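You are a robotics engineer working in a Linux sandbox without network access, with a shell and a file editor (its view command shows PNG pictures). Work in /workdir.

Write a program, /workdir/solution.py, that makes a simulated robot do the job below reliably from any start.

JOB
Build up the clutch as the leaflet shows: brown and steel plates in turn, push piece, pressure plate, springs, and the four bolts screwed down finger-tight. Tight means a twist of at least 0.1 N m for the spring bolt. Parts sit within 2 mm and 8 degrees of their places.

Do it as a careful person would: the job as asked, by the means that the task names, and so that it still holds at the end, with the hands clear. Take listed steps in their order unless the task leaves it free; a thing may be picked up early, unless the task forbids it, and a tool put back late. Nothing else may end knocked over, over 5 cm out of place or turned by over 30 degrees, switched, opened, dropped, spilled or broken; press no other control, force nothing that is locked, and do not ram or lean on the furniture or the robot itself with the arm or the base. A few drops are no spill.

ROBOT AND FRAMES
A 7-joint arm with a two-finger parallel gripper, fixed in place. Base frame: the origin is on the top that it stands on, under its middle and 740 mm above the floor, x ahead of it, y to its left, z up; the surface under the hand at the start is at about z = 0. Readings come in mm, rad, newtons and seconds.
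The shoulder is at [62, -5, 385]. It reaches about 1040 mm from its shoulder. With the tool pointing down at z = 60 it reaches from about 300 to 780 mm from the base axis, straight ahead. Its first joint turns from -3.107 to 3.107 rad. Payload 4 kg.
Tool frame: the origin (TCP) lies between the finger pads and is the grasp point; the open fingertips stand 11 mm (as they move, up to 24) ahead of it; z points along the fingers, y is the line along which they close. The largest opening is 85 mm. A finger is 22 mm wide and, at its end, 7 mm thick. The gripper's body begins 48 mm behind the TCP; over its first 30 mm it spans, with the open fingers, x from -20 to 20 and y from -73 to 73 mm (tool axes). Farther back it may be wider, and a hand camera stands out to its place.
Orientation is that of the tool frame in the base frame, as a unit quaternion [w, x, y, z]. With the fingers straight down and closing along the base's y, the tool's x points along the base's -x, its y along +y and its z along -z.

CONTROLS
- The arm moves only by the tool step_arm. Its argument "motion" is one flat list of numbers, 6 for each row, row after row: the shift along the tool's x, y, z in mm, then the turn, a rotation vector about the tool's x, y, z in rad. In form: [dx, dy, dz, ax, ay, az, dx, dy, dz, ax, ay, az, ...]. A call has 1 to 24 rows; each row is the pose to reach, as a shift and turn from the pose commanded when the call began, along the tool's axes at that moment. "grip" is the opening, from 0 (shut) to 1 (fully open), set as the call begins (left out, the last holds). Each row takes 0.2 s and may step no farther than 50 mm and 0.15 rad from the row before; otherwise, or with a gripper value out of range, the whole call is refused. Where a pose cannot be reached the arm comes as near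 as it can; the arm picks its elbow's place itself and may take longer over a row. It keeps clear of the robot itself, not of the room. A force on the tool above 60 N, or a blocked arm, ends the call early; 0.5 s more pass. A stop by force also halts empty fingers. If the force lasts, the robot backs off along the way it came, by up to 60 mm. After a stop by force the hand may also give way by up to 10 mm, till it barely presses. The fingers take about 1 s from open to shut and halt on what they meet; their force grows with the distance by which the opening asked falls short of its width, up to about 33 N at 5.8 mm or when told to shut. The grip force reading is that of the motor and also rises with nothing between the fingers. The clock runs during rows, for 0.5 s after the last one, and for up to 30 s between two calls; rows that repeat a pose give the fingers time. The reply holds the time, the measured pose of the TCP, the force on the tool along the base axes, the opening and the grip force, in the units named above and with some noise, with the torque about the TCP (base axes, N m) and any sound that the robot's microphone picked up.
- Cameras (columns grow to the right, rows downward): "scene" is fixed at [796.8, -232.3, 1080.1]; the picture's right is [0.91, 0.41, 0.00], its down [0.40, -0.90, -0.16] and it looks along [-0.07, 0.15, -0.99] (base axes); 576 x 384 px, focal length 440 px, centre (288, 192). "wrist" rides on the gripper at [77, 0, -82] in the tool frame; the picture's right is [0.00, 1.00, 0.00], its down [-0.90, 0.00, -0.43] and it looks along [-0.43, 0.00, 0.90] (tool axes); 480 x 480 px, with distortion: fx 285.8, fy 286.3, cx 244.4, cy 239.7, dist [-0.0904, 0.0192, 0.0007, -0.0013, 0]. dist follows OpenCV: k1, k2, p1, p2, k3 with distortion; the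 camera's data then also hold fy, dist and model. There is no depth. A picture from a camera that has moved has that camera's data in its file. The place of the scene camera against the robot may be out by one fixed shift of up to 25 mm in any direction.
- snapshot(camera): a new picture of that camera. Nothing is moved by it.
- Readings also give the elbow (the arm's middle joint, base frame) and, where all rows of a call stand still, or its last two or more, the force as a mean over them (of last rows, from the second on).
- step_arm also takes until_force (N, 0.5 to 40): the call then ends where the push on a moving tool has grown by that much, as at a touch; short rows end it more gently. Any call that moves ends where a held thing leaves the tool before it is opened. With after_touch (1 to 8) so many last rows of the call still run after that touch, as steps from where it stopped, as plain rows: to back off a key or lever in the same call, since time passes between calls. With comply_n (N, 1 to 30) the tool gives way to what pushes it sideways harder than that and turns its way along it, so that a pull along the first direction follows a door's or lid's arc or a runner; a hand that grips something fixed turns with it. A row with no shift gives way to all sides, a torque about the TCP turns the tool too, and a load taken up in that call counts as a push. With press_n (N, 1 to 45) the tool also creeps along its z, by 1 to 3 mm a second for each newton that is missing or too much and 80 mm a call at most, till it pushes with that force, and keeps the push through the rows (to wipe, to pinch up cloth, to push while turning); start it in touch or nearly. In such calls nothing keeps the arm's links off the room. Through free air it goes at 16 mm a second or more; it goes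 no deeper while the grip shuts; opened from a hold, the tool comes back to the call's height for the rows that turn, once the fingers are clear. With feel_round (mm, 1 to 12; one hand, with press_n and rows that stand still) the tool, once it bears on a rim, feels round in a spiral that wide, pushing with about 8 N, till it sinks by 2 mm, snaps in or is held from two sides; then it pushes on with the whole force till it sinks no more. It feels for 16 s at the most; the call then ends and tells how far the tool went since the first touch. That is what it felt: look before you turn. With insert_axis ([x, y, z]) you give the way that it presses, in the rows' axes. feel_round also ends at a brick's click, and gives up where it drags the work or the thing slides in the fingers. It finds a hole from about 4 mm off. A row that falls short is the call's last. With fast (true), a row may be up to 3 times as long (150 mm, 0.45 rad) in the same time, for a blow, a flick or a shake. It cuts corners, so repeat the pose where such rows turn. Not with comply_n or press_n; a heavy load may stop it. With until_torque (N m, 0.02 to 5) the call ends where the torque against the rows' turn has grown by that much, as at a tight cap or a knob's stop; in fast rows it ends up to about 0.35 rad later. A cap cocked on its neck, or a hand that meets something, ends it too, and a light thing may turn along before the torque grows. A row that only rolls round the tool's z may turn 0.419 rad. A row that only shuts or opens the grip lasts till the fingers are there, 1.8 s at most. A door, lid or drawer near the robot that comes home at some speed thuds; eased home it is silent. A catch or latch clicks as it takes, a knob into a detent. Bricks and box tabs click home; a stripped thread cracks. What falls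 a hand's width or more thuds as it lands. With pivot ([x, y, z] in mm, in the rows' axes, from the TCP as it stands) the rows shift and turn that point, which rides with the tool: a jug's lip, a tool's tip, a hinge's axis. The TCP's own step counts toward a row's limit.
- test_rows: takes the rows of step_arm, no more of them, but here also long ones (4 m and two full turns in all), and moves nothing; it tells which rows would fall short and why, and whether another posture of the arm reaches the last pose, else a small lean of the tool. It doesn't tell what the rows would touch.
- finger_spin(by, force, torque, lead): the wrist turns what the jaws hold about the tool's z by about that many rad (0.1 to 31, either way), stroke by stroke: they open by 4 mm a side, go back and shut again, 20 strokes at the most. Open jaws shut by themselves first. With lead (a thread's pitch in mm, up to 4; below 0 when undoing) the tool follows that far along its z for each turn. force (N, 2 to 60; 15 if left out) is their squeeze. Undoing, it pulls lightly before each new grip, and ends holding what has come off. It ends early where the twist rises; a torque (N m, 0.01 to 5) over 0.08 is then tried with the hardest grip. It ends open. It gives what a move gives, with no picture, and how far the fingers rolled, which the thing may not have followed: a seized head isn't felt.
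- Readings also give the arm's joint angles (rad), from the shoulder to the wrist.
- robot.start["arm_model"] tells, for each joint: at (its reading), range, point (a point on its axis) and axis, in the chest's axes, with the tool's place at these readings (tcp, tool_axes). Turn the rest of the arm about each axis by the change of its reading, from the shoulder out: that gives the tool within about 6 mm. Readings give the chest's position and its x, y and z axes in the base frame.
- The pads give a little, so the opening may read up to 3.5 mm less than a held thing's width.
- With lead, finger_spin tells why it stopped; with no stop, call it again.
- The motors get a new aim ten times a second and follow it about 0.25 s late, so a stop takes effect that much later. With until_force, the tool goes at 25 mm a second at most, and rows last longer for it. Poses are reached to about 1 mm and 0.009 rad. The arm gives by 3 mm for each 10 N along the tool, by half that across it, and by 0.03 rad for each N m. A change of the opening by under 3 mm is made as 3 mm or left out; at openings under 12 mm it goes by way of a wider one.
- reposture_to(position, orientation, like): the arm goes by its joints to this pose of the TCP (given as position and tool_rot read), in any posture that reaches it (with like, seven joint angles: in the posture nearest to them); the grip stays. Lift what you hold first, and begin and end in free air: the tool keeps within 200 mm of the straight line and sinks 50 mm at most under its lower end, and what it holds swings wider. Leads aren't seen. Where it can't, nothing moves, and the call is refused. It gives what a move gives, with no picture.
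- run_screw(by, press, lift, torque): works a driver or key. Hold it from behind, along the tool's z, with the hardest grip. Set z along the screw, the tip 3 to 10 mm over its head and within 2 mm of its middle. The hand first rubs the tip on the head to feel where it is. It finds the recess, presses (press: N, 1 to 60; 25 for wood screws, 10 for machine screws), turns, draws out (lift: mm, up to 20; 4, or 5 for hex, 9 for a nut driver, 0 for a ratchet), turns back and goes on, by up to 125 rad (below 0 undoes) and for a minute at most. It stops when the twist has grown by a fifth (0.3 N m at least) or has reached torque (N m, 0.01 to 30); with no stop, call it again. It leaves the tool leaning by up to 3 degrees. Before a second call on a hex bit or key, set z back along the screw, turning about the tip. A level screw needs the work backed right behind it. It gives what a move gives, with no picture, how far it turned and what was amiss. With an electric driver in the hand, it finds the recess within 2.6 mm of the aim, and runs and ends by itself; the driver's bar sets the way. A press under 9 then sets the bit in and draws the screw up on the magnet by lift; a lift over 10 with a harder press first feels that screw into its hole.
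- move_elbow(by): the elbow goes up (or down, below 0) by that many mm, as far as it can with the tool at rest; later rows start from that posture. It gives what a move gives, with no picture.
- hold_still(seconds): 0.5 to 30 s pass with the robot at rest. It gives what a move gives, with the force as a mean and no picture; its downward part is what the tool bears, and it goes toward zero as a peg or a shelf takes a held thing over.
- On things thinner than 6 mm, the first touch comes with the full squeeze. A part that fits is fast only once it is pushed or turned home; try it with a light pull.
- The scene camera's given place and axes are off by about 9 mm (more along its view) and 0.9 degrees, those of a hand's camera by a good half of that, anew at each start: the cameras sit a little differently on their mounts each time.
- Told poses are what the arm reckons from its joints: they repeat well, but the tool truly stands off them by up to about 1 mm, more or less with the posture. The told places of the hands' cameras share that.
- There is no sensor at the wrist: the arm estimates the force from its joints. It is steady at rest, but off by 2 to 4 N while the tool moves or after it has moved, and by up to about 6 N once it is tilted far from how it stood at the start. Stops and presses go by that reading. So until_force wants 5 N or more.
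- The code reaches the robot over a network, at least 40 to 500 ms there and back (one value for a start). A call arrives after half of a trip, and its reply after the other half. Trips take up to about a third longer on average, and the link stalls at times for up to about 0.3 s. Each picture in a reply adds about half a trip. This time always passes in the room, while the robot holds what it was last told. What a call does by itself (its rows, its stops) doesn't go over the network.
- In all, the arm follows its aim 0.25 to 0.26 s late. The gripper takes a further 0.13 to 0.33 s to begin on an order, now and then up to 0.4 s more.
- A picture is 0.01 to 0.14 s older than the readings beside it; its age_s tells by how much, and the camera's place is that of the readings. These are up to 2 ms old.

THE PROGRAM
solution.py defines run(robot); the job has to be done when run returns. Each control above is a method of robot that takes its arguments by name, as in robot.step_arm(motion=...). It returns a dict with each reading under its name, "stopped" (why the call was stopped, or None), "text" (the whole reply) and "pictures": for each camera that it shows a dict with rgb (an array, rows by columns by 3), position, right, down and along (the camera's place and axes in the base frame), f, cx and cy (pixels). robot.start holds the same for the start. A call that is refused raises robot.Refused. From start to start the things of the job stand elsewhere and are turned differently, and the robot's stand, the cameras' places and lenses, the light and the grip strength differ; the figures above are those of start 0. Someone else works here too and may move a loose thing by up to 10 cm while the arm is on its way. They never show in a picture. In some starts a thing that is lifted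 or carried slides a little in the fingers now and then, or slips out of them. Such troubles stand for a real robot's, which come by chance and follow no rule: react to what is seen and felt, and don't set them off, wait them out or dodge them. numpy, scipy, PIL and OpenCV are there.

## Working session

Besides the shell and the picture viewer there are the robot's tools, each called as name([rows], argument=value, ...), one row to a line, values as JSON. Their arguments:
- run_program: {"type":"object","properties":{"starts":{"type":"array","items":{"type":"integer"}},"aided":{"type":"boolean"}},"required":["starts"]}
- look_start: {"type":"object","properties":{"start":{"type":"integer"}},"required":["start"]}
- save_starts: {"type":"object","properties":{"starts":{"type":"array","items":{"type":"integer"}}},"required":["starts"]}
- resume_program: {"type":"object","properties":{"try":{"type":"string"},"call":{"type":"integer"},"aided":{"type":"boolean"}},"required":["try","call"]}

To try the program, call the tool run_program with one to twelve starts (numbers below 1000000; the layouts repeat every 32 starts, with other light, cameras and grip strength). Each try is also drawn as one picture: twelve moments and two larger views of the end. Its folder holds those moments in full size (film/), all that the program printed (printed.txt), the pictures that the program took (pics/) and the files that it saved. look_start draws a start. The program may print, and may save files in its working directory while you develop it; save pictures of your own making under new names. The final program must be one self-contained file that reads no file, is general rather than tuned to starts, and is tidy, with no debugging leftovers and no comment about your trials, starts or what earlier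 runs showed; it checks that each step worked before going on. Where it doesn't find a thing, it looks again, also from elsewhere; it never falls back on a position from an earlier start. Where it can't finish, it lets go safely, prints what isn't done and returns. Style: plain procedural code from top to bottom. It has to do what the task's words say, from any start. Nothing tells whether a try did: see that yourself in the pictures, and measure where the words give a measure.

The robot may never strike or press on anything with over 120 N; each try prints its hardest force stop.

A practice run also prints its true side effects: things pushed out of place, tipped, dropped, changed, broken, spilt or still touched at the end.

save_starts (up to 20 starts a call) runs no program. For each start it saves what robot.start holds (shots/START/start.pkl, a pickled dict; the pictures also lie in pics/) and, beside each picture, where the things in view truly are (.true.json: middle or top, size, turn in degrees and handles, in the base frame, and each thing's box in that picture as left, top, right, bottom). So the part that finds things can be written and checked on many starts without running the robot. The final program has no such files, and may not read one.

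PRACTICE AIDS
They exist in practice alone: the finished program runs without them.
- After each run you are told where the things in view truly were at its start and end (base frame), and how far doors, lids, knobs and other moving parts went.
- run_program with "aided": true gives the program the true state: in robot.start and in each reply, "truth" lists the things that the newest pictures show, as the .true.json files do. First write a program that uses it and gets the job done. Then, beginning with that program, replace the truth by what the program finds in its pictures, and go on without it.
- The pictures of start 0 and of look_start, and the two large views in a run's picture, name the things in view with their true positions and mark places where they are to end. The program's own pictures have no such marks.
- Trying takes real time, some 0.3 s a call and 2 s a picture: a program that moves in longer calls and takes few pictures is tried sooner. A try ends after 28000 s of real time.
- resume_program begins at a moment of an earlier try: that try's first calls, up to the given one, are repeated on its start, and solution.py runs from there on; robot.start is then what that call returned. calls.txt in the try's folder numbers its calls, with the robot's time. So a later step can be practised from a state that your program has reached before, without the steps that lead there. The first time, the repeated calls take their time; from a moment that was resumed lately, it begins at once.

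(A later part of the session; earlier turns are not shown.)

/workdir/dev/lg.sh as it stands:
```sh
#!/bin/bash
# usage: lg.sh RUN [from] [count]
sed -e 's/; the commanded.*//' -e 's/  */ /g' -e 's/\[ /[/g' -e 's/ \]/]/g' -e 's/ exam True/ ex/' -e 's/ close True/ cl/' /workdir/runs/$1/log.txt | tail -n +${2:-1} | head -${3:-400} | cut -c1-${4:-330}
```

View /workdir/start0/pics/000_scene.png

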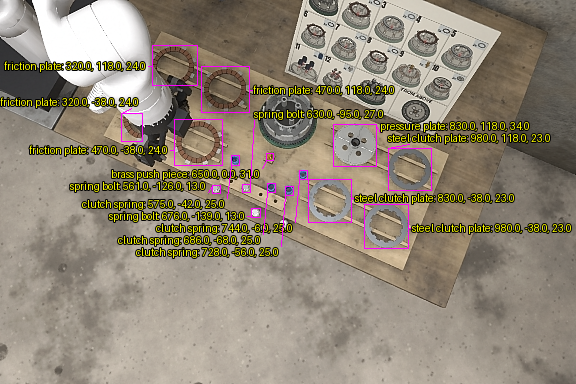

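```bash
cd /workdir; cat dev/x_grips.py; dev/lg.sh 019_start3 1 400 200 | head -70; cat dev/exp_bolts.py; cat dev/t_plan.py
```

```text
def run(robot):
    begin(robot); locate_basket(); calibrate(); survey()
    steps=leaflet_steps(); home=S.board@pose_of((-180,-148,23.5))
    if START==3:
        kind='friction plate'; part=min(S.parts,key=lambda p:distance(p.pose,home)); examine(part,steps[0][1])
        tests=[(0,t,b) for t,b in ((0,.8),(0,.2),(0,-.3),(10,3.7),(10,5),(10,6.5),(20,3.7),(20,5),(20,8),(20,10),(30,3.7),(30,5),(30,8),(42,5),(42,8),(10,2))]
    else:
        put_on(*steps[0]); kind='steel plate'; home=raised(home,-.5)
        part=min(S.parts,key=lambda p:distance(p.pose,S.board@pose_of((180,-148,23)))); examine(part,steps[1][1]); plan=plan_for(part,steps[1][1])
        plan.goals=[(home,0,0.)]; plan.direct=False; close_on(part,plan); carry(part,plan,steps[1][1]); examine(part,steps[1][1])
        tests=[(0,0,.3),(0,0,-.2),(0,10,3.7),(0,10,5),(0,10,6.5),(0,20,8),(0,20,10),(0,30,10),(1,0,.3),(1,0,6.5),(1,10,3.7),(1,20,3.7),(1,20,5),(1,30,5),(1,30,3.7),(1,42,3.7)]
    for mode,t,below in tests:
        angle,radius,width=RING_HOLDS[kind][mode][:3]; tilt=max(t,.01)*DEG
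        across=min(0,below/(2*np.sin(tilt))-11) if t else 0
        depth=(below-(across+11)*np.sin(tilt))/np.cos(tilt)
        gs=[turn@spin(angle)@pad_on((radius,0,0),side*np.pi/2,tilt,across,depth,width) for side in (1,-1) for turn in turns_of(kind,None)]
        g=max(gs,key=lambda g:local(part.pose*1,part.pose[:3,3])[0]+(part.pose@g)[1,3]-abs((part.pose@g)[0,1])*200+50*(part.pose@g)[0,2]-(part.pose@g)[0,0]*30)
        log('TEST',mode,t,below)
        if not close_on(part,SimpleNamespace(grip=g,width=width,opening=width+6)):
            examine(part,steps[0][1],25); continue
        grip=np.linalg.inv(part.pose)@S.tool; move(backed_off(S.aim,22),6); a=S.aim
        move(a,30,via=[raised(a,40),moved_to(spin(.6)@a,a[:3,3]+(0,100,40)),raised(a,40)])
        if not holding():
            examine(part,steps[0][1],45); continue
        grip=grip_seen(part,grip)
        nxt=tests[(tests.index((mode,t,below))+1)%len(tests)][0]
        best=max([home@spin(15*DEG*nxt)@turn for turn in turns_of(kind,None)],key=lambda h:np.trace((h@grip)[:3,:3].T@S.tool[:3,:3]))
        move(raised(best@grip,10)); feel_to(raised(best@grip,.6)); let_go(); part.pose=best
[26 63s p11] short 10.1
[27 64s p11] cal [650.29 109.41 -0.46] -0.14
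[49 95s p21] SURVEY pr(180,8,22) fr(-330,8,24) fr(-329,-149,24) fr(-180,8,23) fr(-180,-148,24) st(330,9,23) st(330,-147,23) st(180,-148,23) sp(75,-152,25) sp(25,-152,25) sp(-74,-152,25) sp(-24,-152,25
[53 115s p23] ex fricti [-179.6 -148.2 24.4] L0 y0 q0.82 |err [0.3 -0.4 -0.] L0 y-0
[53 115s p23] TEST 0 0 0.8
[67 138s p24] STOP step_arm set_grip<close_on<g stopped in row 1: the held thing left the tool
[69 142s p24] close False w 26.9 fricti [-180.2 -148. 24.4] L0 y0 q0.68 |err [-0.3 -0.1 -0.] L0 y0
[75 154s p26] ex fricti [-179.9 -143.6 24.5] L0 y-0 q0.85 |err [0. 0.3 0.1] L0 y-0
[75 154s p26] TEST 0 0 0.2
[89 179s p27] close False w 26.9 fricti [-180.8 -143.6 24.6] L0 y-0 q0.70 |err [-0.8 0.3 0.1] L0 y-0
[95 192s p29] ex fricti [-179.9 -141.7 24.8] L0 y-1 q0.82 |err [-0. 0.1 0.3] L0 y0
[95 192s p29] TEST 0 0 -0.3
[112 220s p30] close False w 26.9 fricti [-180.6 -142.7 24.8] L0 y-0 q0.65 |err [-0.7 -0.8 0.3] L0 y1
[118 232s p32] ex fricti [-180.1 -141.5 24.6] L0 y-0 q0.85 |err [-0.2 -0.6 0.2] L0 y-1
[118 232s p32] TEST 0 10 3.7
[130 254s p33] cl w 20.7 fricti [-180.6 -141.4 24.7] L0 y-0 q0.74 |err [-0.7 -0.6 0.2] L0 y-1
[133 260s p34] held fricti [-174. -141.6 43.8] L6 y1 q0.50 |err [-1.1 0.2 0.3] L6 y-7 moved [-7.1 -0. 1.6] [1.5 5.9 0.8]
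[137 266s p34] TEST 0 10 5
[140 269s p35] close False w 26.0 fricti [-180. -148. 23.5] L0 y0 q0.30 |err [-1.1 0.9 -1.] L0 y-7
[146 282s p37] ex fricti [-178.2 -148.6 24.6] L0 y7 q0.82 |err [0.7 0.2 0.2] L0 y-0
[146 282s p37] TEST 0 10 6.5
[158 304s p38] cl w 21.2 fricti [-178.6 -148.6 24.6] L0 y7 q0.80 |err [0.3 0.2 0.1] L0 y-0
[161 309s p39] held fricti [-179. -148.2 46.9] L1 y6 q0.69 |err [-0.1 -0.4 0.4] L0 y0 moved [0.7 0.5 0.1] [-0.1 -0.6 -0.8]
[165 316s p39] TEST 0 20 3.7
[173 326s p40] cl w 20.4 fricti [-180. -147.9 23.6] L0 y-0 q0.64 |err [-0.1 0. -0.9] L0 y-0
[176 332s p41] held fricti [-180.3 -148. 45.5] L1 y0 q0.73 |err [-0.3 -0.1 0.] L0 y0 moved [0.4 -0.3 -0.1] [-0.8 0.9 -0.1]
[180 338s p41] TEST 0 20 5
[194 354s p42] cl w 20.4 fricti [-179.1 -148.2 23.6] L0 y-0 q0.66 |err [-0.2 -0.4 -0.9] L0 y-0
[197 360s p43] held fricti [-179.2 -148.8 45.1] L1 y1 q0.81 |err [-0.3 -0.9 -0.3] L0 y-0 moved [-0.4 -0.1 -0.1] [-1.2 1.1 0.4]
[201 366s p43] TEST 0 20 8
[212 380s p44] cl w 21.2 fricti [-179.1 -148.3 23.5] L0 y0 q0.59 |err [-0.1 -1.4 -0.9] L0 y0
[215 385s p45] held fricti [-179.3 -148.6 46.] L1 y0 q0.72 |err [-0.4 -0.7 -0.5] L0 y-0 moved [0.6 0. 0.] [-0.7 0.4 -0.3]
[219 391s p45] TEST 0 20 10
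[231 406s p46] cl w 21.2 fricti [-179.8 -148.4 23.6] L0 y-0 q0.65 |err [0.1 -0.6 -0.9] L0 y-0
[234 411s p47] held fricti [-180.4 -149. 45.2] L0 y0 q0.69 |err [-0.5 -1.1 -0.3] L0 y-0 moved [0.5 -0. -0.] [-0.5 0.3 0.2]
[238 418s p47] TEST 0 30 3.7
[251 433s p48] cl w 20.1 fricti [-179.9 -148.3 23.6] L0 y-0 q0.56 |err [0. -0.5 -0.9] L0 y-0
[254 439s p49] held fricti [-180.3 -148.6 45.9] L1 y-0 q0.84 |err [-0.3 -0.7 -0.6] L0 y-0 moved [0.6 -0.2 -0.] [-0.9 0.5 -0.3]
[258 445s p49] TEST 0 30 5
[266 456s p50] cl w 20.4 fricti [-179.7 -148.2 23.6] L0 y-0 q0.56 |err [0.2 -0.4 -0.9] L0 y-0
[269 461s p51] held fricti [-180.3 -149.3 45.6] L1 y0 q0.79 |err [-0.4 -0.5 -0.9] L0 y0 moved [0.6 -0. -0.] [-0.7 0.9 -0.2]
[273 467s p51] TEST 0 30 8
[286 484s p52] cl w 20.7 fricti [-178.8 -148.3 23.6] L0 y-0 q0.60 |err [0.1 -0.5 -0.9] L0 y-0
[289 489s p53] held fricti [-178.5 -148.4 45.1] L1 y0 q0.74 |err [-0.6 -0.5 -0.3] L0 y0 moved [0.4 -0.2 -0.] [-0.8 0.1 -0.4]
[293 496s p53] TEST 0 42 5
[299 508s p53] close False w 25.7 fricti [-180. -148. 23.5] L0 y0 q0.74 |err [-2.1 -0.1 -22.] L0 y-0
[305 523s p55] ex fricti [-179.1 -147.2 24.3] L0 y0 q0.85 |err [0.8 -0.3 -0.1] L0 y0
[305 523s p55] TEST 0 42 8
[310 533s p55] close False w 26.9 fricti [-179.1 -147.2 24.3] L0 y0 q0.85 |err [0.8 -0.3 -0.1] L0 y0
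[316 543s p57] ex fricti [-179.1 -147.3 24.5] L0 y0 q0.84 |err [0.9 -0.5 0.1] L0 y0
[316 543s p57] TEST 0 10 2
[326 562s p58] cl w 20.4 fricti [-179.6 -147. 24.5] L0 y0 q0.75 |err [0.4 -0.1 0.1] L0 y0
[329 568s p59] held fricti [-179.9 -147.7 46.4] L1 y1 q0.68 |err [-0. -0.8 0.9] L0 y0 moved [-0.2 0.2 0.] [0.5 1. 0.6]
[333 574s p59] cpu 20
exec(open('/workdir/dev/base2.py').read())
B=np.array([650,110,0.]); D=np.radians
def overview():
    p,R=camto(B+[0,0,60],170,np.pi,-0.2); move(S['cp']+[0,0,50]); go(p+[0,0,30],R); snap(tag='top')
def inb(name):
    r=snap('wrist'); print(N[0]-1,[(t['name'][:8],t['centre'],int(t['yaw']),t['tilt']) for t in r['truth'] if abs(t['centre'][0]-650)<40 and abs(t['centre'][1]-110)<40 and name in t['name']])
def spring(C,a,yaw):
    print('== spring',C); C=np.array(C,float)
    R=down(np.pi); g=C+[0,0,37-10+24]
    go(g+[0,0,90],R); move(g+[0,0,16],grip=30/85); downto(g[2],9,4); show('grip',grip(0,2))
    move(g+[0,0,120],step=25); R=down(D(yaw)); g2=B+25.46*U(D(a))+[0,0,g[2]-12+72]
    move(g2+[0,0,36],R); tr(g2,'clutch spring'); show('down',downto(g2[2]-6,6,2)); tr(g2,'clutch spring')
    grip(25,3); move(S['cp']+[0,0,50],step=20); inb('clutch spring')
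def bolt(C,a,yaw):
    print('== bolt',C); C=np.array(C,float)
    R=down(D(yaw)); g=C+[0,0,-7.5+24.4]
    go(g+[0,0,90],R); move(g+[0,0,16],grip=22/85); snap(tag='hover'); downto(g[2],9,4); show('grip',grip(0,2))
    move(g+[0,0,130],step=25); R=down(np.pi); g2=B+25.46*U(D(a))+[0,0,97+25-7.5+24.4]
    move(g2+[0,0,10],R); tr(g2,'bolt'); show('down',downto(g2[2]-20,6,1.5)); tr(g2,'bolt')
    for i in range(3):
        r=S['robot'].finger_spin(by=25,force=20,torque=.12,lead=1.0); note(r); print(r['text'].split('\n')[0][:400]); show('spin',r); tr(g2,'bolt')
        if r['stopped']: break
    move(S['cp']+[0,0,50],step=20); inb('bolt')
def run(robot):
    setup(robot); note(robot.start if 'position' in robot.start else robot.hold_still(seconds=.5))
    spring([575,-42,0],45,225)
    spring([625,-42,0],135,135)
    spring([675,-42,0],225,225)
    spring([725,-42,0],315,135)
    overview()
    bolt([670,-95,39],45,180)
    bolt([696,-138,25],135,181)
    overview()
exec(open('/workdir/dev/off.py').read())
print(S.limits.T)
def seats():
    z=STACK_FOOT; o=[]
    for k in range(7):
        kind=RINGS[k%2]; h=SHAPES[kind][0][2]; o.append((kind,(0,0,z+h))); z+=2*h
    o+=[('push piece',(0,0,HUB_FLOOR)),('pressure plate',(0,0,HUB_FLOOR))]+[('spring',p+85.5*UP) for p in POSTS]+[('bolt',p+106*UP) for p in POSTS]
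    return o
for run in sys.argv[1:]:
    P=[load(run,n) for n in range(count(run)) if 'overview' in raw(run,n)['who']]; S.fitted=[]; measure_wood(P); measure_table(P); parts_in(P); print(run)
    for kind,pos in seats():
        seat=S.board@pose_of(pos); part=[p for p in S.parts if p.kind==kind][0]
        for it in range(4):
            t0=time.time(); pl=plan_for(part,seat)
            s=f' {kind[:6]} {local(S.board,part.pose[:3,3]).round().astype(int)} L{lean_of(part.pose)/DEG:.0f} {time.time()-t0:.1f}s'
            if pl is None: print(s,'NONE'); break
            a=part.pose@pl.grip; b=pl.put.pose@pl.grip
            print(s,f'cost {pl.cost:.1f}+{pl.put.cost:.1f} w{pl.width} tilt {180-lean_of(a)/DEG:.0f}->{180-lean_of(b)/DEG:.0f} q',joints_for(a)[4:].round(1),joints_for(b)[4:].round(1),'z',pl.put.pose[2,3].round(1))
            if pl.direct: break
            part.pose=pl.put.pose
        S.parts=[p for p in S.parts if p is not part]; part.pose=seat; part.measured=True; S.fitted.append(part)
```

```bash
cd /workdir; awk '($1>=62 && $1<=69)||($1>=84&&$1<=89)||($1>=107&&$1<=112)' runs/019_start3/rec.txt | cut -c1-260; grep -n "finger_spin" -r runs/01[0-3]*/calls.txt | head; cat runs/013_start3/printed.txt | cut -c1-420 | tail -32
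```

```text
62 131.6 step_arm move<settle_at<close_on<g {} [470.4  12.5  61.1] w 26.9 F [0.2, -0.6, 0.1] q [ 0.49  0.94  0.68  2.   -1.08  0.62 -2.19] []
63 133.8 step_arm move<feel_to<g<close_on {'until_force': 7.0} [469.7  12.1  47.9] w 26.9 F [0.8, 0.4, -1.1] q [ 0.47  0.96  0.65  2.   -1.11  0.59 -2.16] []
64 134.7 step_arm move<settle_at<close_on<g {} [469.9  12.3  48.2] w 26.9 F [0.9, 0.5, -1.3] q [ 0.47  0.96  0.65  2.   -1.11  0.59 -2.16] []
65 135.7 step_arm move<settle_at<close_on<g {} [469.6  12.1  46.9] w 26.9 F [0.2, 0.0, -0.6] q [ 0.47  0.96  0.65  2.   -1.11  0.59 -2.16] []
66 136.6 step_arm move<settle_at<close_on<g {} [469.7  12.2  47.1] w 26.9 F [-0.1, -0.1, -0.8] q [ 0.47  0.96  0.65  2.   -1.11  0.59 -2.16] []
67 138.1 step_arm set_grip<close_on<g {'grip': 0.0} [468.9  13.1  47.2] w 0.0 F [0.2, 0.0, -1.1] q [ 0.47  0.96  0.65  2.01 -1.12  0.58 -2.16] ['stopped in row 1: the held thing left the tool; the commanded pose is now the measured one']
68 140.1 step_arm set_grip<close_on<g {'grip': 0.3176470588235294} [468.9  13.1  47.2] w 26.9 F [0.4, -0.7, -1.2] q [ 0.47  0.96  0.65  2.01 -1.12  0.58 -2.16] []
69 141.5 step_arm move<close_on<g {} [468.8  12.9  77.3] w 26.9 F [-0.3, -0.7, -0.3] q [ 0.52  0.9   0.72  2.01 -1.03  0.64 -2.23] []
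84 171.7 step_arm move<settle_at<close_on<g {} [469.6  17.5  48.4] w 27.2 F [-0.2, -0.1, 0.9] q [ 0.48  0.96  0.65  2.01 -1.12  0.58 -2.17] []
85 172.7 step_arm move<settle_at<close_on<g {} [469.6  17.5  48.4] w 27.2 F [-0.5, -0.3, -0.1] q [ 0.48  0.96  0.65  2.01 -1.12  0.58 -2.18] []
86 173.6 step_arm move<settle_at<close_on<g {} [469.5  17.5  48.4] w 27.2 F [-0.5, -0.3, 0.0] q [ 0.48  0.96  0.65  2.01 -1.12  0.58 -2.18] []
87 175.6 step_arm set_grip<close_on<g {'grip': 0.0} [469.6  17.5  48.4] w 0.0 F [-0.9, -0.5, -0.9] q [ 0.49  0.96  0.66  2.   -1.1   0.6  -2.2 ] []
88 177.6 step_arm set_grip<close_on<g {'grip': 0.3176470588235294} [469.6  17.5  48.4] w 26.9 F [-1.2, -0.4, -1.3] q [ 0.49  0.96  0.66  2.   -1.1   0.6  -2.2 ] []
89 179.1 step_arm move<close_on<g {} [468.6  17.2  77.9] w 26.9 F [0.4, 0.0, -0.3] q [ 0.53  0.91  0.72  2.01 -1.02  0.65 -2.25] []
107 212.3 step_arm move<settle_at<close_on<g {} [469.7  19.4  49.1] w 27.2 F [-0.5, -0.1, 0.4] q [ 0.48  0.96  0.65  2.01 -1.12  0.58 -2.18] []
108 213.2 step_arm move<settle_at<close_on<g {} [469.7  19.4  49.2] w 27.2 F [-0.5, 0.0, 0.4] q [ 0.48  0.96  0.65  2.01 -1.12  0.58 -2.18] []
109 214.2 step_arm move<settle_at<close_on<g {} [469.6  18.5  47.9] w 27.2 F [1.5, 0.3, -0.4] q [ 0.48  0.96  0.65  2.   -1.11  0.59 -2.18] []
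110 216.2 step_arm set_grip<close_on<g {'grip': 0.0} [469.8  18.4  48.5] w 0.0 F [1.4, 0.2, 0.2] q [ 0.48  0.96  0.65  2.   -1.11  0.59 -2.18] []
111 218.2 step_arm set_grip<close_on<g {'grip': 0.3176470588235294} [469.7  18.4  48.4] w 26.9 F [1.4, 0.2, 0.0] q [ 0.48  0.96  0.65  2.   -1.11  0.59 -2.18] []
112 219.7 step_arm move<close_on<g {} [469.5  18.5  78.6] w 26.9 F [-0.2, -0.4, -0.9] q [ 0.52  0.9   0.71  2.01 -1.03  0.65 -2.24] []
runs/012_start3/calls.txt:187:187 362.7 s finger_spin
runs/012_start3/calls.txt:189:189 435.2 s finger_spin
runs/012_start3/calls.txt:191:191 488.1 s finger_spin
runs/012_start3/calls.txt:205:205 571.9 s finger_spin
runs/012_start3/calls.txt:207:207 644.7 s finger_spin
runs/012_start3/calls.txt:209:209 697.4 s finger_spin
```

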